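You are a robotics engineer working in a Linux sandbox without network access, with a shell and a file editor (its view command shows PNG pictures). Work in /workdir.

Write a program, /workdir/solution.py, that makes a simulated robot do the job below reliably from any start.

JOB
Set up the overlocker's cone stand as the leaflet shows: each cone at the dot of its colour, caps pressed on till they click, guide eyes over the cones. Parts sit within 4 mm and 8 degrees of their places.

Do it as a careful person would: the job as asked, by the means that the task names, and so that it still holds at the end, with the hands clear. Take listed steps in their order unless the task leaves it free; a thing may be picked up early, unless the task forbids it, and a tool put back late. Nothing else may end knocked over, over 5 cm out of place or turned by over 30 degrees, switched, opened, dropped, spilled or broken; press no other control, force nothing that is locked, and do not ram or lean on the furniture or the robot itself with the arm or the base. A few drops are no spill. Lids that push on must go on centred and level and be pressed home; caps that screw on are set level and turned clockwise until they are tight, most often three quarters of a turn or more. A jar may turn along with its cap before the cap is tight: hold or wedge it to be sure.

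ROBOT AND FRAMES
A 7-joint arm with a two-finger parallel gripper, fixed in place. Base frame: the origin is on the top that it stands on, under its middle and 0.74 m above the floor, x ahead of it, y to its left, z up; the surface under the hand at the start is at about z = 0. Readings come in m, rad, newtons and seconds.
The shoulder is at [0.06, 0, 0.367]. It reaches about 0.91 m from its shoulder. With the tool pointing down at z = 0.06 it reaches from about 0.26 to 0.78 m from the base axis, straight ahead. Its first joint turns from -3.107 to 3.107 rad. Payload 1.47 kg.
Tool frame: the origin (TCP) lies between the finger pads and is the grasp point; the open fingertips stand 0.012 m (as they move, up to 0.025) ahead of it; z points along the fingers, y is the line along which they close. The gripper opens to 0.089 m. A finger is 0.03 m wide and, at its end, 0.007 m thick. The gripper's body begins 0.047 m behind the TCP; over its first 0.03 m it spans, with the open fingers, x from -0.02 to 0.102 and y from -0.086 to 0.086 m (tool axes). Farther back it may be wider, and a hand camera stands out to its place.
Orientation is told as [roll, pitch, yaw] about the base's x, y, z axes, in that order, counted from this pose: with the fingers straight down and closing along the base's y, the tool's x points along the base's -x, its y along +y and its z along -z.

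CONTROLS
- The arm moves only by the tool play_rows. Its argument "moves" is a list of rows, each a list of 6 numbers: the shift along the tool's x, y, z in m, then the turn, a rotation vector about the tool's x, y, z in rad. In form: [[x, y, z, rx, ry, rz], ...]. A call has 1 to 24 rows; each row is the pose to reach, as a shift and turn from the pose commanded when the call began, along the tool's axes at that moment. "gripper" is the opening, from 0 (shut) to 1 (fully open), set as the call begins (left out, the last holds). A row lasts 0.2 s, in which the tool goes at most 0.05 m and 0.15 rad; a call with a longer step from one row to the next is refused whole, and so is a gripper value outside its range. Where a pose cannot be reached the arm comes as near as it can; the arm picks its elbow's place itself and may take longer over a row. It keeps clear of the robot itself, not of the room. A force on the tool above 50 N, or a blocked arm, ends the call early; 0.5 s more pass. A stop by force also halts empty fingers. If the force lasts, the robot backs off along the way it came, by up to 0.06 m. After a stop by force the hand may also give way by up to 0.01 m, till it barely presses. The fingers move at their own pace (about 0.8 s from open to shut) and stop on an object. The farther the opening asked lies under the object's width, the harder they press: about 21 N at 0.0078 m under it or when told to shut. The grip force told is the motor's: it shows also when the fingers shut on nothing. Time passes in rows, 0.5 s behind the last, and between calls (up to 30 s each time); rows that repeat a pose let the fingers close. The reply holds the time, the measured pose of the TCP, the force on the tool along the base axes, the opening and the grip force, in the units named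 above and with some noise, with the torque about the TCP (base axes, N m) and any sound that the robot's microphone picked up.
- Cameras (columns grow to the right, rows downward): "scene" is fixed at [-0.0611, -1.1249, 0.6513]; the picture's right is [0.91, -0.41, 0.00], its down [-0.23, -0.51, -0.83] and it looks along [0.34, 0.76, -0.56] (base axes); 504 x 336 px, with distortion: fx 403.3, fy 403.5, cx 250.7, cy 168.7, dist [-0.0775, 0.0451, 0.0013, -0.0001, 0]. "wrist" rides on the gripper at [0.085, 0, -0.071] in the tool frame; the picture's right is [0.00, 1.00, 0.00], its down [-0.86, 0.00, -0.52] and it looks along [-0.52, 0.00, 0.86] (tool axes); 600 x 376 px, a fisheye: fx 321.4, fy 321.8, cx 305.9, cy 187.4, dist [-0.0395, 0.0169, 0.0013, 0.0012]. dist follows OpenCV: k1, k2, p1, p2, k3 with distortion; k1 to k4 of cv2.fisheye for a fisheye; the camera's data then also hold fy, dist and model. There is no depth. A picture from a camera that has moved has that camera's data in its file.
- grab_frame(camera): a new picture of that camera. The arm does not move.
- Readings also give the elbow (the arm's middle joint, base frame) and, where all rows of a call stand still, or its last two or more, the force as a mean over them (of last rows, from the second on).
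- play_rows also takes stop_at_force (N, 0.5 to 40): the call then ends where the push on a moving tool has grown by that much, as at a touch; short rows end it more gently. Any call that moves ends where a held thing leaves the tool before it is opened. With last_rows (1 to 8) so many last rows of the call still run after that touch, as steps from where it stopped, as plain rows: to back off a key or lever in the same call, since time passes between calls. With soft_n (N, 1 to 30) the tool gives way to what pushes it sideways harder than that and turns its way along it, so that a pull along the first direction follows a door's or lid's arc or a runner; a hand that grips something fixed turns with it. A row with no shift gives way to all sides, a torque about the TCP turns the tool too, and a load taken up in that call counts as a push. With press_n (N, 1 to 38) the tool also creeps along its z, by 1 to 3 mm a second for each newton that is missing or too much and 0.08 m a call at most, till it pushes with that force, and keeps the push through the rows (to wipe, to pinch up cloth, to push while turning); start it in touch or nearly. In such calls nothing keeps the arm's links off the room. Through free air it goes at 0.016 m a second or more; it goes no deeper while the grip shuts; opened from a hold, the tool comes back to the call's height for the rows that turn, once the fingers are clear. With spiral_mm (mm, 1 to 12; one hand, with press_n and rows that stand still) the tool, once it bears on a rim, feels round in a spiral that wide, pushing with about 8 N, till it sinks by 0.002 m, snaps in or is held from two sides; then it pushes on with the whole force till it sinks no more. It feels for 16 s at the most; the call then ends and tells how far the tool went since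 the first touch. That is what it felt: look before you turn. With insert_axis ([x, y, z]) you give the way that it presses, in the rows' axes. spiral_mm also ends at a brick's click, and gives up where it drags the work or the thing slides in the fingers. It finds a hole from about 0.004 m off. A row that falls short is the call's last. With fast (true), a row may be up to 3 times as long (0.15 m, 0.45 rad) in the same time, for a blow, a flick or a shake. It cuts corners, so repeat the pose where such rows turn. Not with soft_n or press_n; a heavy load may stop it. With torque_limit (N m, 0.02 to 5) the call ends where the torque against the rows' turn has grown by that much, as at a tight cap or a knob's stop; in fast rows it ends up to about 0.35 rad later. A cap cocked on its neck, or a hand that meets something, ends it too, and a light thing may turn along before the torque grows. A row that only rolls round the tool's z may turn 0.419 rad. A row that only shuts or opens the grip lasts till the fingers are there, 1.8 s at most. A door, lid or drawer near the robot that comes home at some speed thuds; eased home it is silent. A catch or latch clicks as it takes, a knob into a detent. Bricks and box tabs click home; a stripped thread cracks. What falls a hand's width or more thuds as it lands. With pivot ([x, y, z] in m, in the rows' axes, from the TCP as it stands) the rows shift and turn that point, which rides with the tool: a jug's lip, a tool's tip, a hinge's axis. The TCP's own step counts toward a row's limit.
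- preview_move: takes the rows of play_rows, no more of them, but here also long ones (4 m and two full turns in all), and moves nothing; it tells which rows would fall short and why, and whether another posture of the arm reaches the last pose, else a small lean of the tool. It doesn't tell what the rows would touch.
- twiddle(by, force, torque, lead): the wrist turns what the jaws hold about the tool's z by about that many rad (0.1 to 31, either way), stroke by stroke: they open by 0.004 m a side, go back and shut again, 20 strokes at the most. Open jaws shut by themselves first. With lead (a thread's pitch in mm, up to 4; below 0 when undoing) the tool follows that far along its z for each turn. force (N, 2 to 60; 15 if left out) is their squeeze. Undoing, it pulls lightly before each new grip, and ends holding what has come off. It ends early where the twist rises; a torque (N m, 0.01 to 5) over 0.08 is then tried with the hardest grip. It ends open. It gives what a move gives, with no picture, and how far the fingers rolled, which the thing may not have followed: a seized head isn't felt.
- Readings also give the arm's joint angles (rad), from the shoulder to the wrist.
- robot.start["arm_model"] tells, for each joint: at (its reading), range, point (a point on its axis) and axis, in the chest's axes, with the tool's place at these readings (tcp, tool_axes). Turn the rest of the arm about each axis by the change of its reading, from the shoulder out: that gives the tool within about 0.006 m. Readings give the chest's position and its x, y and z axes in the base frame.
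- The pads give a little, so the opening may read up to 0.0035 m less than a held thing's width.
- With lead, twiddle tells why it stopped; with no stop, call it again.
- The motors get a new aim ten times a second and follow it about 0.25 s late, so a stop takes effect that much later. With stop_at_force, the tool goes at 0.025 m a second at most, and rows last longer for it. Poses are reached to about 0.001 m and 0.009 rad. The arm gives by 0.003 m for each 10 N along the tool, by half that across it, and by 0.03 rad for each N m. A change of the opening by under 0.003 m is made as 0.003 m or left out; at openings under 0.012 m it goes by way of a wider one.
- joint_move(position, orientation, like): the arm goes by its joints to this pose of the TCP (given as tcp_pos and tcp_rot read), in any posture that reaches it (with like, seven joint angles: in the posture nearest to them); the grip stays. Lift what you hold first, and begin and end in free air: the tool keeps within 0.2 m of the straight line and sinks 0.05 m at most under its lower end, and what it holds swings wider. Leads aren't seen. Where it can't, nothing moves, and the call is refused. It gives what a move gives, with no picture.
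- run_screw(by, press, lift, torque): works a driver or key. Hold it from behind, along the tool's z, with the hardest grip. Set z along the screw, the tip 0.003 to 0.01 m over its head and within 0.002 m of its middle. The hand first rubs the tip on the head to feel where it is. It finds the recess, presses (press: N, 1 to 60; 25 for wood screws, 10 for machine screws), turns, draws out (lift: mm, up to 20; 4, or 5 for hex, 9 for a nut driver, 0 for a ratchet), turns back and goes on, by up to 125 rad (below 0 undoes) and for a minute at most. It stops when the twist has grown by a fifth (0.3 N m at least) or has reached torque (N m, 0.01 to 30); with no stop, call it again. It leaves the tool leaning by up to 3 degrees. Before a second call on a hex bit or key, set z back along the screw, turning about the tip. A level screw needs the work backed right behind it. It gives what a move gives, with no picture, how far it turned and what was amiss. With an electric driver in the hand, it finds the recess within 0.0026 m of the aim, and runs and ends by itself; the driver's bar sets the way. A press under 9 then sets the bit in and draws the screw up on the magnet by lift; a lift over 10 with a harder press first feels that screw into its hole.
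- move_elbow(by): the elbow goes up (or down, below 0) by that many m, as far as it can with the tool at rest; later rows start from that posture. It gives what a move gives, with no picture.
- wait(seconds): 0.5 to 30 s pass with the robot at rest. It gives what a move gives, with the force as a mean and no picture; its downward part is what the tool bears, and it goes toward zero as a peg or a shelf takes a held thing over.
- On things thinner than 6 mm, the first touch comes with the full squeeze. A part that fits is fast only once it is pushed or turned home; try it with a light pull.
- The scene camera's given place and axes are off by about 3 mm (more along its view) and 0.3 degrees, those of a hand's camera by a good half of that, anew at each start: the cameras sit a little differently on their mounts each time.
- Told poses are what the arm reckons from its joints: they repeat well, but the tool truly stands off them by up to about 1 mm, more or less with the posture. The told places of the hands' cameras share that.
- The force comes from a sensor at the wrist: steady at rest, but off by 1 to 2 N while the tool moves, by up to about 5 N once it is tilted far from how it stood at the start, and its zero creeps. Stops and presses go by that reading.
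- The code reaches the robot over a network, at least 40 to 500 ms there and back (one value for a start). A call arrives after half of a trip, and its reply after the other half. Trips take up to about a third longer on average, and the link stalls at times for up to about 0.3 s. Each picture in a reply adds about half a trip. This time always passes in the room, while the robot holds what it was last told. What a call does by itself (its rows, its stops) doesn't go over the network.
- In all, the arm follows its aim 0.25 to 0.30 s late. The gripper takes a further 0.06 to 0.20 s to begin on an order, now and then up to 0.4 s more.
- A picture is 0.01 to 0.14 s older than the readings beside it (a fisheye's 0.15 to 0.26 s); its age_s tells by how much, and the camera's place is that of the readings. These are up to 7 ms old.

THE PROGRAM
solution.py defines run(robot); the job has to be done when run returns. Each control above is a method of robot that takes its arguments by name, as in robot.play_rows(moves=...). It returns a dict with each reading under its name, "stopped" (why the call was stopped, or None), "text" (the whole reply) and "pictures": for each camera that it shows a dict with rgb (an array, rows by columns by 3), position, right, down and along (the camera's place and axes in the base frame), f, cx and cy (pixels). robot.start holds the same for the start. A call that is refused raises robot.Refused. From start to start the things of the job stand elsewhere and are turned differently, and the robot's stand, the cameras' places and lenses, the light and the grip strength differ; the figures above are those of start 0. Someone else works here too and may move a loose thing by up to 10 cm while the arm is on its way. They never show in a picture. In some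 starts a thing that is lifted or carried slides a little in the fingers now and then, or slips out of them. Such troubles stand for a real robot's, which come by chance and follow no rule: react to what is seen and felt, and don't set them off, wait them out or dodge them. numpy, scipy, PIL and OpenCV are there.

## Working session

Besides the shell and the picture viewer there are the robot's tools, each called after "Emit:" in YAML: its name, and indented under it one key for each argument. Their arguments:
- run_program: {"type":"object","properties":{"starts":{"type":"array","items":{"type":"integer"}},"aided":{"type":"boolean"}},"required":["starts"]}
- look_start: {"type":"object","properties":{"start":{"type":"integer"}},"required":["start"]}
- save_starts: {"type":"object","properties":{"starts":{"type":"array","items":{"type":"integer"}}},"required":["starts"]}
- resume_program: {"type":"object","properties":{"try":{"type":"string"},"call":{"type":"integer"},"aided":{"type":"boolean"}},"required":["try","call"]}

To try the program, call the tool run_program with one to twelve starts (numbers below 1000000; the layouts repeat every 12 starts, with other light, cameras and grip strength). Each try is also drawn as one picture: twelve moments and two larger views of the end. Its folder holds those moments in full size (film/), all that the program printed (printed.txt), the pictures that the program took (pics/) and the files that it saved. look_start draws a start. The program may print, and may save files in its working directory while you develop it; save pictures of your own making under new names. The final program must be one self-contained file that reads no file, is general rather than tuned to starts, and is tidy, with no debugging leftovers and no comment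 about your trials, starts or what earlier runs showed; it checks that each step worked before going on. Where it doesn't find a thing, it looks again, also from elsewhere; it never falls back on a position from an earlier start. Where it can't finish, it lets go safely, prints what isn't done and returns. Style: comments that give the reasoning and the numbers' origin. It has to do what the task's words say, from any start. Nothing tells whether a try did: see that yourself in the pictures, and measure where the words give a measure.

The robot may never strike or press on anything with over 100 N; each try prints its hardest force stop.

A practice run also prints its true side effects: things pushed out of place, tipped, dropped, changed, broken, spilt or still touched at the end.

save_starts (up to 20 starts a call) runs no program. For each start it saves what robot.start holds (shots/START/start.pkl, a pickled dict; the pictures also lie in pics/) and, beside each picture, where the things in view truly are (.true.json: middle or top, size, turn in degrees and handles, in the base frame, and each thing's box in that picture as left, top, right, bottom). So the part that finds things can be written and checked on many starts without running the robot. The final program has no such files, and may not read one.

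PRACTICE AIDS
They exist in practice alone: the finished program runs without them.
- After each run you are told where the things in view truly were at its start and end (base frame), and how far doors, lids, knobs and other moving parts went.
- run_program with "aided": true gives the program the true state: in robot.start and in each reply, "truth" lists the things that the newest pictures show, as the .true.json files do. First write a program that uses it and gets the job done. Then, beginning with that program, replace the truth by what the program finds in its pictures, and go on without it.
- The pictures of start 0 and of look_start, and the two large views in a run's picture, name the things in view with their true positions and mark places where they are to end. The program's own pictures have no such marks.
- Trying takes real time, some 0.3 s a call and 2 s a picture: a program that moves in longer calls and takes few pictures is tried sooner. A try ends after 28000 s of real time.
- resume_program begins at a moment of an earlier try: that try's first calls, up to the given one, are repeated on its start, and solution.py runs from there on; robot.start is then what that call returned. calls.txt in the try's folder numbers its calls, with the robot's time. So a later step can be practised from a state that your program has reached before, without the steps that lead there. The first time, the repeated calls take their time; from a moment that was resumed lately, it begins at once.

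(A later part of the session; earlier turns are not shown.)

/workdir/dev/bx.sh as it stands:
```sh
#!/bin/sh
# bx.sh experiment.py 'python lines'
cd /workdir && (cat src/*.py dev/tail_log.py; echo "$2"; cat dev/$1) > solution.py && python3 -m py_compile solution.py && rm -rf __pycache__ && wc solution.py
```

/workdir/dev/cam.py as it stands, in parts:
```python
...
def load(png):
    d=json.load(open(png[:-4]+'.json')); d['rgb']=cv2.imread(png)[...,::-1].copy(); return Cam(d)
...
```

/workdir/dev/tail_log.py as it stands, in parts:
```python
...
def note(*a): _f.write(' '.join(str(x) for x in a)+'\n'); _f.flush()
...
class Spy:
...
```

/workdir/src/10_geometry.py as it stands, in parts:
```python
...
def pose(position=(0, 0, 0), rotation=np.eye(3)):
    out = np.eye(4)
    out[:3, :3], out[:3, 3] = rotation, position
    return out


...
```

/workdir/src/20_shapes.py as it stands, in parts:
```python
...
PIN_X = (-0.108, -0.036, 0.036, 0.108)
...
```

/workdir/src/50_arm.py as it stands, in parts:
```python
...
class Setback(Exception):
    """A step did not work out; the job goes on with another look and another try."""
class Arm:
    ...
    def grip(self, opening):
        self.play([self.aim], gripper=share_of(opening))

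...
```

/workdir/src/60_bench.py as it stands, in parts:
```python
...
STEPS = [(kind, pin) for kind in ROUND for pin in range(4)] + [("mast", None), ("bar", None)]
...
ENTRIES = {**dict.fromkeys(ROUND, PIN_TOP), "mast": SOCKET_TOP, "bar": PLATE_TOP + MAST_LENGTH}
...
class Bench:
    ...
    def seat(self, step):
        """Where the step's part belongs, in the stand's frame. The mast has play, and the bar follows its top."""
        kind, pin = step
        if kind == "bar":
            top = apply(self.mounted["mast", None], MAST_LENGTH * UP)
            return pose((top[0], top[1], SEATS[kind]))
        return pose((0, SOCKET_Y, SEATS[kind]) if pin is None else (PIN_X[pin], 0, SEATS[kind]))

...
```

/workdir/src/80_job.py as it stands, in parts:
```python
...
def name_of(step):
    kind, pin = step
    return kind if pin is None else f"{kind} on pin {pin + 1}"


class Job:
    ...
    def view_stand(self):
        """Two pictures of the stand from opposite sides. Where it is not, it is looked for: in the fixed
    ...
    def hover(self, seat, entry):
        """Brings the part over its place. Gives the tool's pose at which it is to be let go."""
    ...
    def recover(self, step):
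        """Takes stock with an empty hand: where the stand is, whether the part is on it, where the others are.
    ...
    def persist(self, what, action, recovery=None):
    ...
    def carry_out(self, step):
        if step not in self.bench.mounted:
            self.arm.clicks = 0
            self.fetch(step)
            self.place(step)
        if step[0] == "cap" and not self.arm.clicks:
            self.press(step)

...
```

```bash
cd /workdir && sed -n 373,384p runs/030_start88/log.txt | cut -c1-420; sed -n 405,432p runs/030_start88/log.txt | grep -v '^play\|^grab\|^preview' | cut -c1-200; cat dev/tail_log.py
```

```text
== fetch cone [ 0.4946 -0.6273 -0.    ] [-0.9646  0.7598  0.0633 -0.0826 -0.35   -0.    ] 
  208 grab_frame {'camera': 'wrist'} 
   confirm cone [ 0.4948 -0.6277] moved 0.5 1 support 0.91 like 1.00
  209 play_rows 2  366.7 [0.485, -0.61, 0.1108] [0.003, 0.354, 2.093] F [0.0, 0.2, -0.3] w 0.0568 0.0 q [-0.8   1.02 -0.22  1.26  0.26  0.53 -0.04]  
  210 play_rows 13 {'stop_at_force': 4} 370.1 [0.4931, -0.6248, 0.0638] [0.003, 0.354, 2.093] F [-0.1, 0.0, 0.1] w 0.0568 0.1 q [-0.83  1.2  -0.21  1.08  0.26  0.54 -0.03]  
  211 play_rows 2 {'gripper': 0.382} 371.6 [0.4932, -0.6247, 0.0639] [0.003, 0.354, 2.093] F [-0.11, 0.24, -0.01] w 0.0428 22.6 q [-0.83  1.2  -0.21  1.08  0.26  0.54 -0.03]  
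  212 play_rows 5  373.4 [0.4829, -0.6072, 0.1244] [0.003, 0.354, 2.095] F [0.0, 0.4, -0.1] w 0.0337 0.2 q [-0.79  0.98 -0.23  1.3   0.26  0.54 -0.04] stopped in row 5: the held thing left the tool; the commanded pose is now the measured one {'stopped in row 5': 'the held thing left the tool; the commanded pose is now the measured one'}
!! setback cone on pin 2 the part did not come up with the hand
  213 play_rows 2 {'gripper': 0.574} 375.0 [0.4829, -0.6072, 0.1243] [0.003, 0.354, 2.095] F [0.01, 0.38, -0.09] w 0.0507 0.0 q [-0.79  0.98 -0.23  1.3   0.26  0.54 -0.04]  
  214 play_rows 4  376.6 [0.4829, -0.6072, 0.1742] [0.003, 0.354, 2.095] F [0.1, 0.2, -0.3] w 0.0507 0.1 q [-0.78  0.9  -0.25  1.3   0.24  0.62 -0.03]  
  215 preview_move  {'every row is in reach': ''}
  216 play_rows 9  379.6 [0.4, -0.4873, 0.3601] [0.002, 0.178, 2.094] F [0.4, 0.4, 0.1] w 0.0507 0.2 q [-0.66  0.28 -0.34  1.66  0.09  1.04  0.03]  
   confirm cap [0.2335 0.0624] moved 1.6 2 support 0.92 like 0.73
   confirm cap [0.3336 0.0305] moved 1.0 1 support 0.92 like 0.76
   confirm cap [0.1826 0.0781] moved 1.5 2 support 0.87 like 0.41
missing {'cone': 1}
  229 preview_move  {'every row is in reach': ''}
  230 play_rows 9 {'gripper': 1.0} 402.0 [0.3362, -0.5217, 0.3224] [-0.006, 0.459, 2.707] F [0.4, 0.4, -0.7] w 0.0887 0.0 q [-0.71  0.22 -0.49  1.93  0.61  0.76 -1.14]  
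  231 play_rows 9 {'gripper': 1.0} 405.3 [0.3851, -0.6163, 0.3225] [0.002, 0.536, 1.648] F [-0.1, 0.4, 0.0] w 0.0887 0.0 q [-0.37  0.64 -0.84  1.61  0.36  0.61  0.26]  
swing [-0.37  0.64 -0.84  1.61  0.36  0.61  0.26] [-1.04  0.47 -0.    1.61 -0.4   0.61  0.73] 0.03
  232 joint_move 0  407.4 [0.3852, -0.6161, 0.3226] [0.005, 0.541, 1.653] F [0.0, 0.4, -0.2] w 0.0887 0.0 q [-1.03  0.47 -0.01  1.61 -0.4   0.61  0.73]  
  233 play_rows 1  408.3 [0.3846, -0.6164, 0.3226] [0.005, 0.539, 1.651] F [-0.01, 0.41, -0.24] w 0.0887 0.0 q [-1.03  0.47 -0.01  1.61 -0.4   0.61  0.73]  
  234 play_rows 5 {'gripper': 1.0} 410.1 [0.3898, -0.6268, 0.3149] [-0.002, 0.552, 1.532] F [0.05, 0.27, 0.2] w 0.0887 0.0 q [-0.97  0.53 -0.07  1.53 -0.43  0.65  0.88]  
elbow room 0.045
  235 grab_frame {'camera': 'wrist'} 
  236 preview_move  {'every row is in reach': ''}
  237 play_rows 9 {'gripper': 1.0} 413.4 [0.5087, -0.5485, 0.3147] [-0.005, 0.546, 2.588] F [0.4, 0.8, -0.4] w 0.0887 0.0 q [-1.35  0.56  0.52  1.6  -0.11  0.54 -0.34]  
  238 play_rows 5 {'gripper': 1.0} 415.1 [0.5324, -0.5284, 0.315] [-0.002, 0.546, 2.821] F [0.26, 0.76, -0.73] w 0.0887 0.1 q [-1.4   0.62  0.63  1.54 -0.08  0.62 -0.57]  
swing [-1.4   0.62  0.63  1.54 -0.08  0.62 -0.57] [-0.9   0.54  0.    1.52  0.48  0.67 -0.9 ] 0.03
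  239 joint_move 0  417.0 [0.5326, -0.5279, 0.316] [0.0, 0.543, 2.83] F [0.2, 0.6, -0.8] w 0.0887 0.1 q [-0.9   0.54  0.    1.52  0.47  0.68 -0.9 ]  
  240 play_rows 1  417.9 [0.532, -0.5278, 0.3151] [0.0, 0.541, 2.829] F [0.09, 0.52, -0.85] w 0.0887 0.0 q [-0.91  0.54  0.    1.52  0.47  0.68 -0.9 ]  
elbow room 0.045
  241 grab_frame {'camera': 'wrist'} 
   confirm block [ 0.1123 -0.7422] moved 0.5 1 support 0.95 like 0.76
   confirm cone [ 0.6535 -0.6538] moved 10.7 2 support 0.24 like 0.84
   astray cone [ 0.6554 -0.6432] [ 0.6642 -0.6426  0.0222] lean 95 2 merit 0.93 
missing {}
!! setback cone on pin 2 no cone is to be seen where the hand can take it
  242 preview_move  {'every row is in reach': ''}
  243 play_rows 9  427.4 [0.3609, -0.3348, 0.3597] [0.004, 0.003, 2.829] F [0.3, -0.2, 0.0] w 0.0887 0.1 q [-0.75 -0.09 -0.09  2.05 -0.01  1.18 -0.52]  


# ---- dev logging
import json, time
_f=open('log.txt','w'); _t=open('truth.jsonl','w')
def note(*a): _f.write(' '.join(str(x) for x in a)+'\n'); _f.flush()
np.set_printoptions(precision=4,suppress=True,linewidth=220)
_STD=('t','tcp_pos','tcp_rot','contact_force','width','grip_force','joint angles','stopped','text','pictures','truth','moment','elbow','chest position','chest axes','arm_model',"joints allow a turn about the tool's z of",'taken','mean force')
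class Spy:
    def __init__(s,r): s._r=r; s.start=r.start; s.Refused=r.Refused; s.n=0
    def __getattr__(s,k):
        def f(**kw):
            try: o=getattr(s._r,k)(**kw)
            except Exception as e: note('  !',k,'refused',e); raise
            s.n+=1
            if k=='grab_frame' and o.get('truth'): _t.write(json.dumps({'n':s.n,'truth':o['truth']})+'\n'); _t.flush()
            opt={a:(round(b,3) if isinstance(b,float) else b) for a,b in kw.items() if a not in('moves','position','orientation','like','insert_axis')}
            ex={a:b for a,b in o.items() if a not in _STD}
            if 'tcp_pos' in o: note(' ',s.n,k,len(kw.get('moves',[])),opt or '',o['t'],o['tcp_pos'],o['tcp_rot'],'F',o.get('mean force',o['contact_force']),'w',o['width'],o['grip_force'],'q',np.round(o['joint angles'],2),(o['stopped'] or '')[:110],ex or '')
            else: note(' ',s.n,k,opt or '',ex or '')
            return o
        return f
_run=run
def run(robot):
    try: _run(robot)
    except Exception:
        import traceback; note(traceback.format_exc()); print('CRASH',traceback.format_exc()[-300:])
```

```bash
cd /workdir && cat src/40_kinematics.py; grep -n "AXIS =" src/*.py
```

```text
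# ---------------------------------------------------------------- the arm's kinematics

class Chain:
    """The arm as the start's arm_model tells it; all methods take stacks of postures or poses."""

    def __init__(self, start):
        model = start["arm_model"]
        chest = pose(start["chest position"], np.array(start["chest axes"], float).T)
        self.zero, self.limits = np.array(model["at"], float), np.array(model["range"], float)
        self.points, self.axes = apply(chest, model["point"]), unit(np.array(model["axis"], float) @ chest[:3, :3].T)
        self.tool = chest @ pose(model["tcp"], Rotation.from_matrix(np.array(model["tool_axes"]).T).as_matrix())

    def forward(self, joints):
        """Tool poses, and each joint's point and axis."""
        moved = np.tile(np.eye(4), (len(joints), 1, 1))
        points, axes = [], []
        for point, axis, angle in zip(self.points, self.axes, (joints - self.zero).T):
            points.append(moved[:, :3, :3] @ point + moved[:, :3, 3])
            axes.append(moved[:, :3, :3] @ axis)
            cross = np.cross(np.eye(3), axis)
            step = np.tile(np.eye(4), (len(joints), 1, 1))
            step[:, :3, :3] += np.sin(angle)[:, None, None] * cross + (1 - np.cos(angle))[:, None, None] * cross @ cross
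            step[:, :3, 3] = point - step[:, :3, :3] @ point
            moved = moved @ step
        return moved @ self.tool, np.stack(points, 1), np.stack(axes, 1)

    def solve(self, tools, joints, rounds=30, upright=0.3):
        """Damped least squares from these postures. The spare freedom draws joint 3 to zero, which keeps
        the elbow above the line from shoulder to wrist. Gives the postures and whether each got there."""
        joints = np.array(joints, float)
        for count in range(rounds + 1):
            now, points, axes = self.forward(joints)
            # A radian counts as 0.25 m, the length of the hand.
            miss = np.c_[tools[:, :3, 3] - now[:, :3, 3],
                         0.25 * rotvec(tools[:, :3, :3] @ now[:, :3, :3].transpose(0, 2, 1))]
            if count == rounds:
                return joints, np.linalg.norm(miss, axis=1) < 0.001
            slope = np.concatenate([np.cross(axes, now[:, None, :3, 3] - points), 0.25 * axes], 2)
            back = slope @ np.linalg.inv(slope.transpose(0, 2, 1) @ slope + 2e-5 * np.eye(6))
            spare = np.zeros_like(joints)
            spare[:, 2] = -upright * joints[:, 2] * (count < rounds - 3)
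            step = spare + (back @ (miss - (spare[:, None] @ slope)[:, 0])[..., None])[..., 0]
            step /= np.maximum(1, np.abs(step).max(1, keepdims=True) / 0.4)
            joints = np.clip(joints + step, *self.limits.T)

    def plain(self, tools):
        """The elbow-up postures for these tool poses, from a first guess that bends the arm as two links."""
        x, y, z = (tools[:, :3, 3] - HAND_LENGTH * tools[:, :3, 2] - AXIS).T
        # Shoulder at 0.367; links of 0.298 and 0.351, bent against their joints' zeros by 0.177 and 0.4 rad;
        # the last joint's axis passes 0.076 outside the wrist.
        out, rise = np.hypot(x, y) - 0.076, z - 0.367
        span = np.clip(np.hypot(out, rise), 0.15, 0.64)
        shoulder = np.arctan2(out, rise) - np.arccos((0.298 ** 2 + span ** 2 - 0.351 ** 2) / (2 * 0.298 * span)) - 0.177
        elbow = np.arccos((span ** 2 - 0.298 ** 2 - 0.351 ** 2) / (2 * 0.298 * 0.351)) + 0.4
        forearm = Rotation.from_euler("ZY", np.c_[np.arctan2(y, x), shoulder + elbow]).as_matrix()
        left = forearm.transpose(0, 2, 1) @ tools[:, :3, :3] @ self.forward(np.zeros((1, 7)))[0][0, :3, :3].T
        # Of the wrist's two ways to turn what is left, the one with joint 5 nearer to zero.
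        roll = wrap(np.arctan2(left[:, 1, 2], left[:, 0, 2]) + 1e-9)
        roll = np.where(np.abs(roll) < 1.9, roll, wrap(roll, np.pi))
        left = Rotation.from_euler("Z", -roll[:, None]).as_matrix() @ left
        guess = np.c_[np.arctan2(y, x), shoulder, 0 * z, elbow, roll, np.arctan2(left[:, 0, 2], left[:, 2, 2]),
                      np.arctan2(left[:, 1, 0], left[:, 1, 1])]
        return self.solve(tools, np.clip(guess, *self.limits.T))

    def slack(self, joints):
        """Distance from the nearest joint limit in rad; the elbow is straight at 0.4, which counts as one."""
        return np.minimum(np.minimum(joints - self.limits[:, 0], self.limits[:, 1] - joints).min(1), joints[:, 3] - 0.45)

    def links(self, joints):
        """Middles of balls of 0.055 m that enclose the elbow, the forearm and the wrist. The forearm runs along
        joint 5's axis, then bends aside to hold joint 6 from one end."""
        _, points, axes = self.forward(joints)
        places = np.array([(0.34, 0), (0.28, 0), (0.22, 0), (0.17, 0.01), (0.11, 0.04), (0.055, 0.05), (0, 0.05), (0, 0)])
        return np.concatenate([points[:, 3:4], points[:, 4:5] - places @ axes[:, 4:6],
                               points[:, 6:] - 0.08 * axes[:, 6:]], 1)


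HAND_LENGTH = 0.247
DOWN = np.diag([-1.0, 1.0, -1.0])


def hand_turn(side, tilt=0.0, roll=0.0):
    """Tool axes with the camera towards the heading `side`; a tilt above 0 leans the hand that way too."""
    return turn(z=side + np.pi) @ DOWN @ turn(y=-tilt) @ turn(x=roll)


def polar(tool):
    """Azimuth and radius about the arm's first axis, height, the camera's side from outward, tilt and roll."""
    out = tool[:3, 3] - AXIS
    yaw, pitch, roll = Rotation.from_matrix(DOWN @ tool[:3, :3]).as_euler("ZYX")
    return np.array([heading(out), np.hypot(out[0], out[1]), out[2], wrap(np.pi - yaw - heading(out)), -pitch, roll])


def from_polar(azimuth, radius, z, side, tilt=0.0, roll=0.0):
    return pose(AXIS + [radius * np.cos(azimuth), radius * np.sin(azimuth), z], hand_turn(azimuth + side, tilt, roll))


def straight(a, b, step=0.04):
    """Poses from a (left out) to b, at steps that a row may take."""
    length, angle = gap(a, b)
    count = max(1, int(np.ceil(max(length / step, angle / (3 * step)))))
    spin = rotvec(a[:3, :3].T @ b[:3, :3])
    return [pose(a[:3, 3] + share * (b[:3, 3] - a[:3, 3]), a[:3, :3] @ turn(*share * spin))
            for share in np.arange(1, count + 1) / count]


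def curved(corners, step=0.04):
    """Poses along legs that are straight in polar terms. They pass round the arm's column, and the camera
    never swings through the inward side, where the last joint has its stop."""
    poses = []
    for a, b in zip(corners, corners[1:]):
        d = b - a
        length = np.linalg.norm([d[0] * max(a[1], b[1]), d[1], d[2]])
        angle = np.linalg.norm([d[0] + d[3], d[4], d[5]])
        count = int(np.ceil(max(length / step, angle / (3 * step)) - 1e-6))
        poses += [from_polar(*(a + d * (i + 1) / count)) for i in range(count)]
    return poses


def clearance(points, obstacles, enough=0.05):
    """For each stack of points (n, m, 3) its least distance to the (shape, pose) obstacles, up to `enough`."""
    least = np.full(points.shape[:2], enough)
    for shape, where in obstacles:
        corners = apply(where, shape.skin)
        near = np.all((points > corners.min(0) - enough) & (points < corners.max(0) + enough), -1)
        if near.any():
            least[near] = np.minimum(least[near], shape.distance(apply(inverse(where), points[near])))
    return least.min(1)


def carried(tools, points):
    """The points of the tool frame at each of the tool poses."""
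    tools = np.asarray(tools)
    return points @ tools[:, :3, :3].transpose(0, 2, 1) + tools[:, None, :3, 3]


src/20_shapes.py:49:AXIS = np.array([0.06, 0.0, 0.0])
```

```bash
cd /workdir && cat dev/exp_drop.py; cat src/60_bench.py
```

```text
def run(robot):
    import traceback
    robot=Spy(robot); job=Job(robot); arm,bench=job.arm,job.bench
    rng=np.random.default_rng(int(abs(arm.tool[0,3])*1e5))
    job.survey()
    steps=[s for k in ('cone','holder','cap','bar','mast') for s in STEPS if s[0]==k]+[('pad',0),('pad',3)]
    bench.mounted={}
    for step in steps:
        try:
            job.tried=[]; kind=step[0]
            if kind=='bar': bench.mounted['mast',None]=pose((0,SOCKET_Y,PLATE_TOP))
            seat=bench.stand@bench.seat(step)
            early=rng.random()<0.25 and kind!='mast'
            if early:
                w=job.withdraw
                def wd(by=0.06):
                    job.withdraw=w
                    if by!=0.06: return w(by)
                    s=shifted(arm.aim,0.004*UP); way=[s]+straight(s,backed(s,0.06),0.02); k=rng.integers(2,4)
                    arm.play(way[:k],rest=0); arm.play(way[k:],gripper=share_of(job.load.grip.width+0.004)); return True
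                job.withdraw=wd
            try: job.fetch(step)
            except Setback as e:
                note('!! fetch',e)
                if not job.load: continue
            finally: bench.mounted={}
            load=job.load
            if not early:
                stack=next(placings(arm.chain,kind,load.hold,seat,ENTRIES[kind],bench.things()))
                path=route(arm,stack[-1],job.hull(),bench.things())
                k=int(rng.integers(1,max(2,len(path)-1)))
                arm.play(path[:k],rest=0); arm.play(path[k:],gripper=share_of(load.grip.width+0.004))
            where=(arm.tool@load.hold)[:3,3]
            note('== dropped',kind,'early' if early else (k,len(path)),load.part.pose[:3,3],where)
            job.load=None; arm.grip(load.grip.open); arm.go(shifted(arm.aim,0.08*UP)); robot.wait(seconds=3)
            list(job.tour([(load.part.pose[:3,3]+where)/2*[1,1,0]],(-0.8,0.8)))
        except Exception: note(traceback.format_exc())
    robot.grab_frame(camera='scene')
    list(job.tour(job.along_stand((-0.34,-0.12,0.12,0.34))))
# ---------------------------------------------------------------- what stands where

# Standard deviations of shift and turn for a fit: of a round thing flat on the table, of any other, of a
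# thing left free, and of the arm's own reckoning of where its camera is.
STANDS_ROUND = (0.01, 0.01, 1e-5, 1e-5, 1e-5, 1e-5)
STANDS_FLAT = (0.01, 0.01, 1e-5, 1e-5, 1e-5, 0.1)
MAST_STANDS = (0.002, 0.002, 0.0005, 0.008, 0.008, 0.03)
LIES, LEANS = (0.005, 0.005, 1e-5, 1e-5, 1e-5, 0.15), (0.005, 0.005, 0.005, 0.15, 0.15, 0.15)
FREE = (0.01, 0.01, 0.01, 0.03, 0.03, 0.03)
RECKONING = (0.0006, 0.0006, 0.0006, 0.001, 0.001, 0.001)

ROUND = ("pad", "holder", "cone", "cap")
COUNT = {"block": 1, "mast": 1, "cone": 4, "bar": 1, "pad": 4, "holder": 4, "cap": 4}
# The leaflet's steps in their order, each as the kind of part and its pin.
STEPS = [(kind, pin) for kind in ROUND for pin in range(4)] + [("mast", None), ("bar", None)]
# Height of each part's foot in its place, and where it first meets its pin, socket or mast. Holders and
# cones stand on the 8 mm pads; the mast reaches 14 mm into the bar.
SEATS = {"pad": PLATE_TOP, "holder": PLATE_TOP + 0.008, "cone": PLATE_TOP + 0.008, "cap": PIN_SHOULDER,
         "mast": PLATE_TOP, "bar": PLATE_TOP + MAST_LENGTH - 0.014}
ENTRIES = {**dict.fromkeys(ROUND, PIN_TOP), "mast": SOCKET_TOP, "bar": PLATE_TOP + MAST_LENGTH}
CATCHES = {**ENTRIES, **dict.fromkeys(("holder", "cone"), PIN_SHOULDER)}
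# Turns in degrees to try on a first guess: the block is spotted without its turn, the bar without its side.
YAWS = {"block": range(0, 90, 10), "bar": (-2, 0, 2, 178, 180, 182), "mast": (-2, 0, 2)}
# The ways in which a part can come to rest, the handiest first. Cones, holders and caps lie on two rims of
# unlike size. The bar also rests on its end, on its back with the eyes up, and upside down.
RESTS = {kind: [turn(*spin) for spin in spins] for kind, spins in {
    "pad": [(0, 0, 0), (0, np.pi / 2, 0)],
    "holder": [(0, 0, 0), (0, 1.79, 0), (0, np.pi, 0)],
    "cone": [(0, 0, 0), (0, 1.65, 0), (0, np.pi, 0)],
    "cap": [(0, 0, 0), (0, 1.96, 0), (0, np.pi, 0)],
    "mast": [(0, np.pi / 2, 0)],
    "bar": [(0, 0, 0), (0, np.pi / 2, 0), (0, -np.pi / 2, 0), (-np.pi / 2, 0, 0), (np.pi, 0, 0)]}.items()}
# With an edge, an end or the eyes up on the 14 mm plate or on something twice as high.
TIPPED = {kind: [turn(*spin) for spin in spins] for kind, spins in {
    "pad": [(0, 0.3, 0)],
    "mast": [(0, np.pi / 2 + tip, 0) for tip in (-0.14, -0.07, 0.07, 0.14)],
    "bar": [(np.pi + tip, 0, 0) for tip in (-0.27, 0.27)]}.items()}
END_FOR_END = pose(MAST_LENGTH * UP, turn(y=np.pi))


def laid(shape, rotation, over, level=0.0):
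    """The pose at which the shape, so turned, has its middle over a place and its lowest point at a level."""
    corner = np.r_[(over[:2] - (rotation @ shape.centre)[:2]), level - (shape.skin @ rotation[2]).min()]
    return pose(corner, rotation)


def right_way_up(kind, where, views):
    """False for a bar that shows the black mouth of its socket although this pose has that face down."""
    if kind != "bar" or where[2, 2] < 0.5:
        return True
    top = apply(where, (0, 0, 0.0177 - SOCKET_TOP))
    steps = [HOLE.step_in(views, pose(top + move))[0] for move in grid(0.006, 0.003)]
    note("   hole", np.min(steps))
    return not np.min(steps) < -0.7


class Part:
    """A loose part. One that does not stand upright on the bare table (the mast: on its block) is `astray`,
    and keeps the views and the kind of doubt with which it was fitted."""

    def __init__(self, kind, where, hue=0.0, support=1.0, merit=1.0, doubt=None, views=()):
        self.kind, self.shape, self.pose, self.hue = kind, SHAPES[kind], where, hue
        self.support, self.merit = support, merit
        self.astray, self.doubt, self.views = doubt is not None, doubt, list(views)

    @property
    def middle(self):
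        return apply(self.pose, self.shape.centre)

    def refit(self, views, blockers):
        """Fits a part that is astray. The mast lies on a face; its glints would only mislead about that."""
        doubt = np.multiply(self.doubt, (1, 1, 1, 0.05 if self.kind == "mast" else 1, 1, 1))
        return fit(views, self.shape, self.pose, doubt, blockers, axes=turn(z=heading(self.pose[:3, 2])),
                   pivot=self.shape.centre)


class Bench:
    """The stand, the leaflet and the parts, as far as the pictures have shown them. `mounted` holds, for
    each step done, the part's pose on the stand; `gaps` are places where a part was lost sight of."""

    def __init__(self):
        self.stand = self.leaflet = None
        self.hues, self.loose, self.homes, self.gaps, self.mounted = [], [], [], [], {}
        # The camera's true seat against its told one, and the covariance of that and of the stand's pose.
        # The seat is told to about 2 mm, twice that along the view, and 0.004 rad.
        self.mount, self.doubt = np.eye(4), np.diag([0.002, 0.002] + [0.004] * 4 + [0] * 6) ** 2

    def on_stand(self, without=None):
        return [(SHAPES[step[0]], self.stand @ where) for step, where in self.mounted.items() if step != without]

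    def things(self, without=None):
        """(shape, pose) of all that is known to be there, but for one loose part or one step's part."""
        fixed = [(MOUNT, np.eye(4)), (COLUMN, np.eye(4)), (STAND, self.stand), (WALLS, self.stand), (LEAFLET, self.leaflet)]
        return ([thing for thing in fixed if thing[1] is not None] + self.on_stand(without)
                + [(part.shape, part.pose) for part in self.loose if part is not without])

    def all(self, kind):
        return [part for part in self.loose if part.kind == kind]

    def seat(self, step):
        """Where the step's part belongs, in the stand's frame. The mast has play, and the bar follows its top."""
        kind, pin = step
        if kind == "bar":
            top = apply(self.mounted["mast", None], MAST_LENGTH * UP)
            return pose((top[0], top[1], SEATS[kind]))
        return pose((0, SOCKET_Y, SEATS[kind]) if pin is None else (PIN_X[pin], 0, SEATS[kind]))

    def find_stand(self, views):
        """The plate shows as a pale slab; its pins, dots and socket tell which way round it stands."""
        found = sorted((hit for view in views for hit in LOOKS["stand"].spot(view, (0.3, 0), 0.8, 0.007)),
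                       key=lambda hit: -hit[0])
        guesses = [where @ pose(rotation=turn(z=flip)) @ pose((0, -STAND.centre[1], 0))
                   for (_, where), flip in itertools.product(found[:3], (0, np.pi))]
        fits = []
        for guess, view in itertools.product(guesses, views):
            load = [(SHAPES[step[0]], guess @ where) for step, where in self.mounted.items()]
            fits.append(fit([view], STAND, search([view], STAND, guess, load, grid(0.014, 0.002)), STANDS_FLAT, load))
        best = max(fits, key=lambda one: one.support * one.seen, default=Fit(None))
        note("find stand", best.support, best.seen)
        if best.support > 0.7:
            self.stand = best.pose
            self.loosen(0.02)
        return best.support > 0.7

    def loosen(self, by):
        """Allows for the stand having moved by about that much, also at the ends of its 0.3 m."""
        self.doubt[6:, 6:] += np.diag([by, by, 0, 0, 0, by / 0.15]) ** 2

    def sight_stand(self, view, blockers=()):
        """Fits the stand in one picture of the hand's camera; False if the picture speaks against it. A
        good fit updates both the stand's place and the camera's seat, as in a Kalman filter."""
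        view.pose, blockers = view.told @ self.mount, self.on_stand() + list(blockers)
        found = fit([view], STAND, self.stand, FREE, blockers, reaches=(6, 4, 3, 2, 2, 1.5))
        if found.support < 0.85 or self.doubt[6, 6] > 0.002 ** 2:
            guess = search([view], STAND, self.stand, blockers, grid(0.012, 0.0015))
            found = max(found, fit([view], STAND, guess, FREE, blockers, reaches=(6, 4, 3, 2, 2, 1.5)),
                        key=lambda one: one.support)
        miss = np.r_[(found.pose - self.stand)[:3, 3], rotvec(found.pose[:3, :3] @ self.stand[:3, :3].T)]
        note("sight stand support %.2f seen %.2f" % (found.support, found.seen), miss * 1e3)
        if found.support > 0.75 and found.seen > 0.25:
            axes = view.pose[:3, :3]
            lever = np.cross(axes.T, found.pose[:3, 3] - view.eye).T
            slope = np.c_[-np.block([[axes, lever], [0 * axes, axes]]), np.eye(6)]
            noise = found.spread + np.diag(RECKONING) ** 2
            # Four standard deviations off, it is the stand that has moved.
            if np.any(miss[:2] ** 2 > 16 * np.diag(slope @ self.doubt @ slope.T + noise)[:2]):
                self.loosen(0.005)
            gain = self.doubt @ slope.T @ np.linalg.inv(slope @ self.doubt @ slope.T + noise)
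            step, self.doubt = gain @ miss, self.doubt - gain @ slope @ self.doubt
            self.mount = self.mount @ pose(step[:3], turn(*step[3:6]))
            self.stand = pose(self.stand[:3, 3] + step[6:9], turn(z=step[11]) @ self.stand[:3, :3])
            view.pose = view.told @ self.mount
        return found.support > 0.7 or found.seen < 0.1

    def read_stand(self, views):
        """Reads the dots' hues and finds the leaflet, which stands somewhere behind the stand."""
        self.hues = [hue_of(DOT.step_in(views, self.stand @ pose((x, DOT_Y, 0)))) for x in PIN_X]
        fits = []
        for yaw in np.linspace(-0.24, 0.24, 13):
            guess = self.stand @ pose((0, 0.19, 0.005), turn(z=yaw) @ turn(x=-LEAFLET_LEAN))
            guess = search(views, LEAFLET, guess, [], grid(0.12, 0.004, self.stand[:3, 0], 0.7 * self.stand[:3, 1]))
            fits.append(fit(views, LEAFLET, guess, (0.02, 0.02, 0.003, 0.02, 1e-5, 0.1), axes=self.stand[:3, :3]))
        self.leaflet = max(fits, key=lambda one: one.support).pose
        note("hues", np.degrees(self.hues), "leaflet", max(one.support for one in fits))

    def seated(self, step, views):
        """The pose on the stand of the step's part, if the views show it within the task's 4 mm and 8
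        degrees of its place. A cap stands 3 mm higher until it is pressed."""
        (kind, pin), seat, blockers = step, self.stand @ self.seat(step), self.things(step)
        doubt = (0.001, 0.001, 0.001) + ((0.008, 0.008, 1e-5) if kind in ROUND else (0.015, 0.015, 0.02))
        found = max((fit(views, SHAPES[kind], shifted(seat, rise * UP), doubt, blockers)
                     for rise in ((0, 0.003) if kind == "cap" else (0,))), key=lambda one: one.support)
        off, angle = gap(found.pose, seat)
        # Black on dark felt, half of a holder's outline may not show; with no holder, a tenth of it finds edges.
        shown = found.support > (0.33 if kind == "holder" else 0.53)
        # Among the stand's own edges, those of a cone or of the thin mast can be found by chance. So the cone
        # has to show its dot's colour, and the socket must not show its hole, which is darker by 0.9 or more.
        if kind == "cone":
            shown &= same_hue(hue_of(LOOKS[kind].step_in(views, seat, blockers)), self.hues[pin])
        if kind == "mast":
            hole = HOLE.step_in(views, self.stand @ pose((0, SOCKET_Y, 0)), self.on_stand(step))[0]
            shown &= found.support > 0.8 if np.isnan(hole) else hole > -0.5
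        note("seated", step, "support %.2f seen %.2f" % (found.support, found.seen), (found.pose - seat)[:3, 3] * 1e3, angle)
        if shown and off < (0.006 if kind == "cap" else 0.004) and angle < np.radians(8):
            return inverse(self.stand) @ found.pose if kind == "mast" else self.seat(step)

    def confirm(self, kind, guess, views, without=None, reach=0.006, yaws=(0,)):
        """The part that stands upright within reach of the guess, if outline and colours both bear it out."""
        shape, look, blockers = SHAPES[kind], LOOKS[kind], self.things(without)
        views = [view for view in views if self.covers(view, kind, guess, without)]
        if not views:
            return None
        moves = grid(reach, reach / 10, guess[:3, 0] * (2 if kind == "bar" else 1), guess[:3, 1])
        guesses = [search(views, shape, guess @ pose(rotation=turn(z=yaw)), blockers, moves) for yaw in np.radians(yaws)]
        found = max((fit(views, shape, guess, STANDS_ROUND if kind in ROUND else STANDS_FLAT, blockers)
                     for guess in guesses), key=lambda one: one.support)
        steps = [look.steps(view, found.pose, blockers) for view in views]
        likeness = max((look.likeness(step).mean() for step in steps if len(step) >= 4), default=0)
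        note("   confirm", kind, found.pose[:2, 3], "moved %.1f" % (1e3 * gap(found.pose, guess)[0]), len(views), "support %.2f like %.2f" % (found.support, likeness))
        # In the hand's shadow the colours are weak; a very clean outline then has to do.
        if found.support > 0.55 and found.support + min(likeness, 0.3) > 0.85 and right_way_up(kind, found.pose, views):
            hue = hue_of(look.step_in(views, found.pose, blockers))
            return Part(kind, found.pose, hue, found.support, found.support + likeness / 5)

    def confirm_mast(self, views, reach):
        """The mast, which is too thin to spot from above, in its block. Failing that, it may stand on the block
        within reach of the hole, but then most of it has to be in view."""
        shape, blockers = SHAPES["mast"], self.things()
        for block, (level, play, seen) in itertools.product(self.all("block"), ((MAST_REST, 0, 0), (BLOCK_TOP, reach, 0.5))):
            guess = search(views, shape, shifted(block.pose, level * UP), blockers, grid(play, 0.001))
            found = fit(views, shape, guess, MAST_STANDS, blockers)
            note("   mast in block", found.support, found.seen, found.pose[:3, 3], (found.pose - block.pose)[:2, 3])
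            if found.support > 0.6 and found.seen > seen and gap(found.pose, guess)[0] < 0.004:
                return Part("mast", found.pose, merit=found.support + 0.2)

    def confirm_astray(self, kind, guess, views):
        """The likeliest pose of a part that lies near the guess: at rest in any of its ways, on the table,
        on a pad or on the plate, or else leaning. Its merit is the support of its outline."""
        shape, blockers, over = SHAPES[kind], self.things(), guess[:3, 3] + 0.025 * UP
        views = sorted((view for view in views if view.shows(over[None], blockers)[0]),
                       key=lambda view: np.linalg.norm(view.eye - over))[:4]
        # Its height shows only in pictures from different places.
        if not views or np.ptp([view.eye for view in views], axis=0).max() < 0.08:
            return None
        raised = clearance(guess[None, None, :3, 3], blockers, 0.2)[0] < shape.radius
        moves = grid(0.016, 0.002, guess[:3, 0] * (1 if kind in ROUND else 3.5), guess[:3, 1])

        def scored(rotation, level):
            where = laid(shape, rotation, over, level)
            outlines = [Outline(view, shape, where, blockers) for view in views]
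            # A pose that is mostly hidden must not win by its few points.
            score = (sum(one.best_shift(moves) for one in outlines if len(one.points))
                     / sum(len(one.points) + 0.2 * one.all for one in outlines))
            return np.max(score), shifted(where, moves[np.argmax(score)])

        guesses = []
        for rest, level in (list(itertools.product(RESTS[kind], (0, 0.008, PLATE_TOP) if raised else (0,)))
                            + [(rest, 0) for rest in TIPPED.get(kind, ()) if raised]):
            yaws = YAWS[kind] if kind not in ROUND else range(0, 360, 15) if abs(rest[2, 2]) < 0.99 else (0,)
            guesses += sorted((scored(guess[:3, :3] @ turn(z=yaw) @ rest, level) for yaw in np.radians(yaws)),
                              key=lambda one: -one[0])[:2]
        parts = []
        for (_, where), doubt in itertools.product(sorted(guesses, key=lambda one: -one[0])[:10], (LIES, LEANS)):
            found = Part(kind, where, doubt=doubt).refit(views, blockers)
            # Nothing floats, or reaches deep into the table or its neighbours.
            outer, inner = (apply(found.pose, shape.centre + share * (shape.skin - shape.centre)) for share in (1, 0.7))
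            outer, inner = (min(points[:, 2].min(), clearance(points[None], blockers)[0]) for points in (outer, inner))
            likely = outer < 0.004 and inner > -0.001 and right_way_up(kind, found.pose, views)
            # A free fit always finds a little more support.
            merit = found.support * min(1, found.seen + 0.5) - 0.07 * (doubt is LEANS) - 0.3 * (not likely)
            parts.append(Part(kind, found.pose, merit=merit, doubt=doubt, views=views))
        part = max(parts, key=lambda one: one.merit)
        part.hue = hue_of(LOOKS[kind].step_in(views, pose(part.middle - LOOKS[kind].level * UP), blockers))
        note("   astray", kind, guess[:2, 3], part.middle, "lean %.0f" % np.degrees(lean_of(part.pose)), len(views), "merit %.2f" % part.merit, "free" if part.doubt is LEANS else "")
        return None if kind == "cone" and np.isnan(part.hue) else part

    def covers(self, view, kind, where, without=None, spokes=4):
        """Whether the view would show such a part there: near enough, and that many of its 12 sides."""
        return (np.linalg.norm(view.eye - where[:3, 3]) < 0.65
                and len(LOOKS[kind].steps(view, where, self.things(without))) >= spokes)

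    def in_plain_view(self, part, view, spokes):
        return not part.astray and part.kind != "mast" and self.covers(view, part.kind, part.pose, part, spokes)

    def on_plate(self, part):
        return STAND.distance(apply(inverse(self.stand), part.middle)) < 0.02

    def missing(self, kind):
        return COUNT[kind] - len(self.all(kind)) - sum(step[0] == kind for step in self.mounted)

    def lose(self, part):
        """Forgets a part that is not where it was; the mast goes with its block."""
        self.loose = [other for other in self.loose if other is not part
                      and not (part.kind == "block" and other.kind == "mast" and not other.astray)]
        self.gaps.append(part.middle)

    def recheck(self, part, views):
        """Corrects a loose part's place from the views; False if it is not there any more."""
        blockers = self.things(part)
        if part.astray:
            found, both = part.refit(views, blockers), part.refit(part.views + views, blockers)
            note("   recheck astray", found.support, found.seen, both.support, (both.pose - part.pose)[:3, 3] * 1e3, gap(both.pose, part.pose)[1])
            seen = both if found.support > 0.5 else None
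        elif part.kind == "mast":
            found = fit(views, part.shape, part.pose, MAST_STANDS, blockers)
            note("   mast", found.support, (found.pose - part.pose)[:3, 3] * 1e3)
            seen = found if found.support > 0.55 else None
        else:
            seen = self.confirm(part.kind, part.pose, views, part)
        if seen:
            part.pose = seen.pose
        else:
            self.lose(part)
        return bool(seen)

    def review(self, views):
        """Checks the loose parts that these views show well."""
        for part in list(self.loose):
            if any(self.in_plain_view(part, view, 9) for view in views):
                self.recheck(part, views)

    def guesses(self, kind, views, middle, reach, anywhere):
        """The likeliest distinct places for such a part. `anywhere` takes in the stand's plate."""
        cell = 0.003 if kind in ROUND else 0.004
        hits = [(score, where, view) for view in views for score, where in LOOKS[kind].spot(view, middle, reach, cell, anywhere)]
        taken = [thing for thing in self.things() if not (anywhere and thing[0] is STAND)]
        found = []
        for _, where, view in sorted(hits, key=lambda hit: -hit[0]):
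            centre = (where[:3, 3] + LOOKS[kind].level * UP)[None]
            if (len(found) < (13 if anywhere else 3 * COUNT[kind] + 1) and all(gap(where, other)[0] > 0.015 for other in found)
                    and clearance(centre[None], taken)[0] > 0.006 and view.shows(centre, taken)[0]):
                found.append(where)
        return found

    def find_missing(self, views, middle, reach, least=0.0):
        """Adds the best new finds, as many as are missing. Given `least`, the merit asked of them, parts
        that are astray count too; an upright one wins by its colours unless they fit much better."""
        for kind in filter(self.missing, COUNT):
            found = [self.confirm_mast(views, 0.02)] if kind == "mast" else []
            guesses = self.guesses(kind, views, middle, reach, bool(least)) if least or kind != "mast" else []
            if least and least < 0.7 and kind == "cap":
                # White on the pale plate, a cap shows by its outline alone.
                guesses += [self.stand @ pose((x, y, 0))
                            for x in np.arange(-0.135, 0.14, 0.03) for y in (-0.035, -0.01, 0.015, 0.042)]
            for guess in guesses:
                upright = kind != "mast" and self.confirm(kind, guess, views, reach=0.016, yaws=YAWS.get(kind, (0,)))
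                astray = least and kind in RESTS and self.confirm_astray(kind, guess, views)
                standing = upright and upright.support > (astray.merit - 0.08 if astray else 0.8 if least else 0)
                found.append(upright if standing else astray)
                if least and self.missing(kind) == 1 and found[-1] and found[-1].merit > 0.88:
                    break
            for part in sorted(filter(None, found), key=lambda part: -part.merit):
                others = [thing for thing in self.things() if not (part.astray and thing[0] is STAND)]
                if self.missing(kind) and part.merit > least and clearance(part.middle[None, None], others)[0] > 0:
                    self.loose.append(part)

    def free_spots(self, without=None):
        """Roomy places in easy reach. Between the places where parts stood at first there is surely table."""
        spots = np.array([(a + b) / 2 for a, b in itertools.combinations_with_replacement(self.homes, 2)])
        merit = (clearance(spots[:, None] + 0.01 * UP, self.things(without), 0.15)
                 - 0.3 * np.abs(np.linalg.norm(spots - AXIS, axis=1) - 0.47))
        best = []
        for spot in spots[np.argsort(-merit)]:
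            if len(best) < 4 and all(np.linalg.norm(spot - other) > 0.06 for other in best):
                best.append(spot)
        return best


class Load:
    """The part in the hand; `hold` is its pose in the tool's frame, `misses` are places where it would not go in."""

    def __init__(self, part, tool, grip):
        self.part, self.grip, self.hold, self.misses = part, grip, inverse(tool) @ part.pose, []
        if part.kind == "mast" and np.linalg.norm(self.hold[:3, 3]) < MAST_LENGTH / 2:
            # Its two ends are alike: the one in the fingers is the top.
            self.hold = self.hold @ END_FOR_END
        # The fingers bring the part to their middle as they shut.
        self.hold[1, 3] -= apply(self.hold, (grip.floor + grip.depth) * UP)[1]
```

```bash
cd /workdir && cat > dev/exp_plate.py <<'E'


def run(robot):
    import traceback
    robot=Spy(robot); job=Job(robot); arm,bench=job.arm,job.bench
    rng=np.random.default_rng(int(abs(arm.tool[0,3])*1e5))
    todo={('pad',int(rng.integers(0,2))),('pad',int(rng.integers(2,4))),('holder',int(rng.integers(0,4)))}
    place=job.place
    def pl(step):
        if step in todo:
            todo.remove(step); load=job.load
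            u=(1 if step[1]==0 else -1 if step[1]==3 else rng.choice([-1,1]))*np.sign(PIN_X[1]-PIN_X[0])*rng.uniform(0.03,0.04)
            job.hover(bench.stand@pose((u,rng.uniform(-0.02,0.015),0))@bench.seat(step),ENTRIES[step[0]])
            arm.grip(load.grip.width+0.008); arm.grip(load.grip.shut)
            note('== injected',step,u)
            raise Setback('injected')
        return place(step)
    job.place=pl
    try:
        job.persist('survey',job.survey)
        for step in STEPS[:8]:
            job.tried=[]
            job.persist(name_of(step), lambda: job.carry_out(step), lambda: job.recover(step))
        job.view_stand(); print('ok')
    except Exception: note(traceback.format_exc()); print('fail')
E
dev/bx.sh exp_plate.py ""
```

```text
  1998  14221 111199 solution.py
```

Emit:
run_program:
  starts: [70,71,74,81]
  aided: true

```text
start 70: the program ran to its end; ended at 1411 s after 578 calls; force stops 0; side effects: none; picture: runs/031_start70/film.png
truly, at the start (base frame, m): felt pad middle [0.554, 0.369, 0.004], turned -136.0 degrees; cone holder middle [0.489, 0.44, 0.019], turned -161.0 degrees; thread cone middle [0.384, -0.039, 0.038], turned -114.0 degrees; felt pad middle [0.297, 0.051, 0.004], turned -133.0 degrees; cone holder middle [0.247, 0.118, 0.019], turned -112.0 degrees; thread cone middle [0.311, -0.093, 0.038], turned -159.0 degrees; felt pad middle [0.648, 0.382, 0.004], turned -118.0 degrees; cone holder middle [0.606, 0.436, 0.019], turned -163.0 degrees; thread cone middle [0.672, 0.27, 0.038], turned -123.0 degrees; felt pad middle [0.243, -0.046, 0.004], turned -140.0 degrees; cone holder middle [0.16, -0.001, 0.019], turned -137.0 degrees; thread cone middle [0.73, 0.335, 0.038], turned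 -139.0 degrees; mast middle [0.232, -0.145, 0.106], turned -132.0 degrees; thread guide bar middle [0.347, 0.259, 0.009], turned -117.0 degrees; cone cap middle [0.51, 0.547, 0.01], turned -107.0 degrees; cone cap middle [0.619, 0.567, 0.01], turned -114.0 degrees
truly, at the end (base frame, m): felt pad middle [0.516, 0.249, 0.018], turned -119.0 degrees; cone holder middle [0.489, 0.44, 0.019], turned -161.0 degrees; thread cone middle [0.384, -0.039, 0.038], turned -114.0 degrees; felt pad middle [0.471, 0.193, 0.018], turned 22.0 degrees; cone holder middle [0.247, 0.118, 0.019], turned -112.0 degrees; thread cone middle [0.311, -0.093, 0.038], turned -159.0 degrees; felt pad middle [0.511, 0.109, 0.004], turned -1.0 degrees; cone holder middle [0.606, 0.436, 0.019], turned -163.0 degrees; thread cone middle [0.672, 0.27, 0.038], turned -123.0 degrees; felt pad middle [0.436, 0.178, 0.023], turned 163.0 degrees; cone holder middle [0.16, -0.001, 0.019], turned -137.0 degrees; thread cone middle [0.73, 0.335, 0.038], turned -139.0 degrees; mast middle [0.232, -0.145, 0.106], turned -132.0 degrees; thread guide bar middle [0.347, 0.259, 0.009], turned -117.0 degrees; cone cap middle [0.51, 0.547, 0.01], turned -107.0 degrees; cone cap middle [0.619, 0.567, 0.01], turned -114.0 degrees
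pad on pin 2: injected
pad on pin 3: injected
pad on pin 3: the hand did not get down to the part
pad on pin 3: the hand did not get down to the part
pad on pin 3: the hand did not get down to the part
pad on pin 3: the hand did not get down to the part
pad on pin 3: the stand is not where it was
pad on pin 3: the hand did not get down to the part
fail

start 71: the program ran to its end; ended at 992 s after 588 calls; force stops 0; side effects: none; picture: runs/031_start71/film.png
truly, at the start (base frame, m): felt pad middle [0.355, -0.129, 0.004], turned -63.0 degrees; cone holder middle [0.21, -0.123, 0.019], turned -80.0 degrees; thread cone middle [0.439, -0.451, 0.038], turned -57.0 degrees; felt pad middle [0.194, -0.553, 0.004], turned -104.0 degrees; cone holder middle [0.121, -0.57, 0.019], turned -118.0 degrees; thread cone middle [0.426, -0.583, 0.038], turned -95.0 degrees; felt pad middle [0.353, -0.011, 0.004], turned -99.0 degrees; cone holder middle [0.134, -0.169, 0.019], turned -83.0 degrees; thread cone middle [0.474, -0.131, 0.038], turned -56.0 degrees; felt pad middle [0.284, -0.619, 0.004], turned -59.0 degrees; cone holder middle [0.161, -0.64, 0.019], turned -87.0 degrees; thread cone middle [0.477, -0.041, 0.038], turned -112.0 degrees; mast middle [0.215, -0.736, 0.106], turned -88.0 degrees; thread guide bar middle [0.151, -0.344, 0.009], turned -64.0 degrees; cone cap middle [0.217, -0.032, 0.01], turned -125.0 degrees; cone cap middle [0.16, 0.001, 0.01], turned -114.0 degrees
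truly, at the end (base frame, m): felt pad middle [0.299, -0.242, 0.018], turned -22.0 degrees; cone holder middle [0.298, -0.242, 0.041], turned -96.0 degrees; thread cone middle [0.439, -0.451, 0.038], turned -57.0 degrees; felt pad middle [0.298, -0.314, 0.018], turned -104.0 degrees; cone holder middle [0.297, -0.386, 0.041], turned -89.0 degrees; thread cone middle [0.426, -0.583, 0.038], turned -95.0 degrees; felt pad middle [0.296, -0.458, 0.018], turned -160.0 degrees; cone holder middle [0.297, -0.314, 0.041], turned -69.0 degrees; thread cone middle [0.474, -0.131, 0.038], turned -56.0 degrees; felt pad middle [0.297, -0.385, 0.018], turned -68.0 degrees; cone holder middle [0.296, -0.457, 0.041], turned -49.0 degrees; thread cone middle [0.477, -0.041, 0.038], turned -112.0 degrees; mast middle [0.215, -0.736, 0.106], turned -88.0 degrees; thread guide bar middle [0.151, -0.344, 0.009], turned -64.0 degrees; cone cap middle [0.217, -0.032, 0.01], turned -125.0 degrees; cone cap middle [0.16, 0.001, 0.01], turned -114.0 degrees
pad on pin 1: injected
pad on pin 4: injected
pad on pin 4: the hand did not get down to the part
holder on pin 4: injected
holder on pin 4: no holder is to be seen where the hand can take it
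holder on pin 4: the fingers did not shut on the part
ok

start 74: the program ran to its end; ended at 889 s after 489 calls; force stops 0; side effects: none; picture: runs/031_start74/film.png
truly, at the start (base frame, m): felt pad middle [0.385, 0.02, 0.004], turned -45.0 degrees; cone holder middle [0.284, -0.051, 0.019], turned -25.0 degrees; thread cone middle [0.749, -0.214, 0.038], turned -37.0 degrees; felt pad middle [0.542, -0.269, 0.004], turned -82.0 degrees; cone holder middle [0.651, -0.323, 0.019], turned -51.0 degrees; thread cone middle [0.807, -0.293, 0.038], turned -22.0 degrees; felt pad middle [0.327, 0.117, 0.004], turned -70.0 degrees; cone holder middle [0.215, -0.027, 0.019], turned -63.0 degrees; thread cone middle [0.441, 0.082, 0.038], turned -51.0 degrees; felt pad middle [0.704, -0.286, 0.004], turned -57.0 degrees; cone holder middle [0.629, -0.391, 0.019], turned -80.0 degrees; thread cone middle [0.417, 0.213, 0.038], turned -57.0 degrees; mast middle [0.692, -0.502, 0.106], turned -55.0 degrees; thread guide bar middle [0.381, -0.181, 0.009], turned -19.0 degrees; cone cap middle [0.188, 0.079, 0.01], turned -37.0 degrees; cone cap middle [0.21, 0.2, 0.01], turned -34.0 degrees
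truly, at the end (base frame, m): felt pad middle [0.453, -0.03, 0.018], turned -32.0 degrees; cone holder middle [0.504, -0.082, 0.041], turned -26.0 degrees; thread cone middle [0.749, -0.214, 0.038], turned -37.0 degrees; felt pad middle [0.504, -0.081, 0.018], turned -65.0 degrees; cone holder middle [0.555, -0.133, 0.041], turned -36.0 degrees; thread cone middle [0.807, -0.293, 0.038], turned -22.0 degrees; felt pad middle [0.606, -0.183, 0.018], turned 128.0 degrees; cone holder middle [0.454, -0.03, 0.041], turned -19.0 degrees; thread cone middle [0.441, 0.082, 0.038], turned -51.0 degrees; felt pad middle [0.555, -0.132, 0.018], turned -74.0 degrees; cone holder middle [0.606, -0.183, 0.041], turned -75.0 degrees; thread cone middle [0.417, 0.213, 0.038], turned -57.0 degrees; mast middle [0.692, -0.502, 0.106], turned -55.0 degrees; thread guide bar middle [0.381, -0.181, 0.009], turned -19.0 degrees; cone cap middle [0.188, 0.079, 0.01], turned -37.0 degrees; cone cap middle [0.21, 0.2, 0.01], turned -34.0 degrees
pad on pin 2: the fingers did not shut on the part
pad on pin 2: injected
pad on pin 4: injected
pad on pin 4: the hand did not get down to the part
pad on pin 4: a part is not where it was
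pad on pin 4: the hand did not get down to the part
holder on pin 1: the part could not be brought to its place
ok

start 81: the program ran to its end; ended at 824 s after 502 calls; force stops 0; side effects: none; picture: runs/031_start81/film.png
truly, at the start (base frame, m): felt pad middle [0.658, -0.138, 0.004], turned 173.0 degrees; cone holder middle [0.573, -0.004, 0.019], turned -174.0 degrees; thread cone middle [0.243, -0.386, 0.038], turned -174.0 degrees; felt pad middle [0.231, -0.186, 0.004], turned -152.0 degrees; cone holder middle [0.222, -0.088, 0.019], turned -172.0 degrees; thread cone middle [0.166, -0.276, 0.038], turned 178.0 degrees; felt pad middle [0.756, -0.162, 0.004], turned -165.0 degrees; cone holder middle [0.643, -0.066, 0.019], turned -149.0 degrees; thread cone middle [0.679, -0.274, 0.038], turned 176.0 degrees; felt pad middle [0.14, -0.185, 0.004], turned 161.0 degrees; cone holder middle [0.151, -0.072, 0.019], turned 172.0 degrees; thread cone middle [0.788, -0.259, 0.038], turned 176.0 degrees; mast middle [-0.005, -0.21, 0.106], turned -173.0 degrees; thread guide bar middle [0.393, -0.041, 0.009], turned -168.0 degrees; cone cap middle [0.733, -0.061, 0.01], turned -141.0 degrees; cone cap middle [0.825, -0.03, 0.01], turned 166.0 degrees
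truly, at the end (base frame, m): felt pad middle [0.559, -0.199, 0.018], turned -167.0 degrees; cone holder middle [0.486, -0.2, 0.041], turned 156.0 degrees; thread cone middle [0.243, -0.386, 0.038], turned -174.0 degrees; felt pad middle [0.486, -0.199, 0.018], turned -117.0 degrees; cone holder middle [0.414, -0.2, 0.041], turned -173.0 degrees; thread cone middle [0.166, -0.276, 0.038], turned 178.0 degrees; felt pad middle [0.342, -0.199, 0.018], turned -123.0 degrees; cone holder middle [0.558, -0.2, 0.041], turned -157.0 degrees; thread cone middle [0.679, -0.274, 0.038], turned 176.0 degrees; felt pad middle [0.414, -0.2, 0.018], turned 147.0 degrees; cone holder middle [0.342, -0.2, 0.041], turned 97.0 degrees; thread cone middle [0.788, -0.259, 0.038], turned 176.0 degrees; mast middle [-0.005, -0.21, 0.106], turned -173.0 degrees; thread guide bar middle [0.393, -0.041, 0.009], turned -168.0 degrees; cone cap middle [0.733, -0.061, 0.01], turned -141.0 degrees; cone cap middle [0.825, -0.03, 0.01], turned 166.0 degrees
pad on pin 2: injected
pad on pin 2: the hand did not get down to the part
pad on pin 3: the fingers did not shut on the part
pad on pin 4: injected
holder on pin 1: injected
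ok
```

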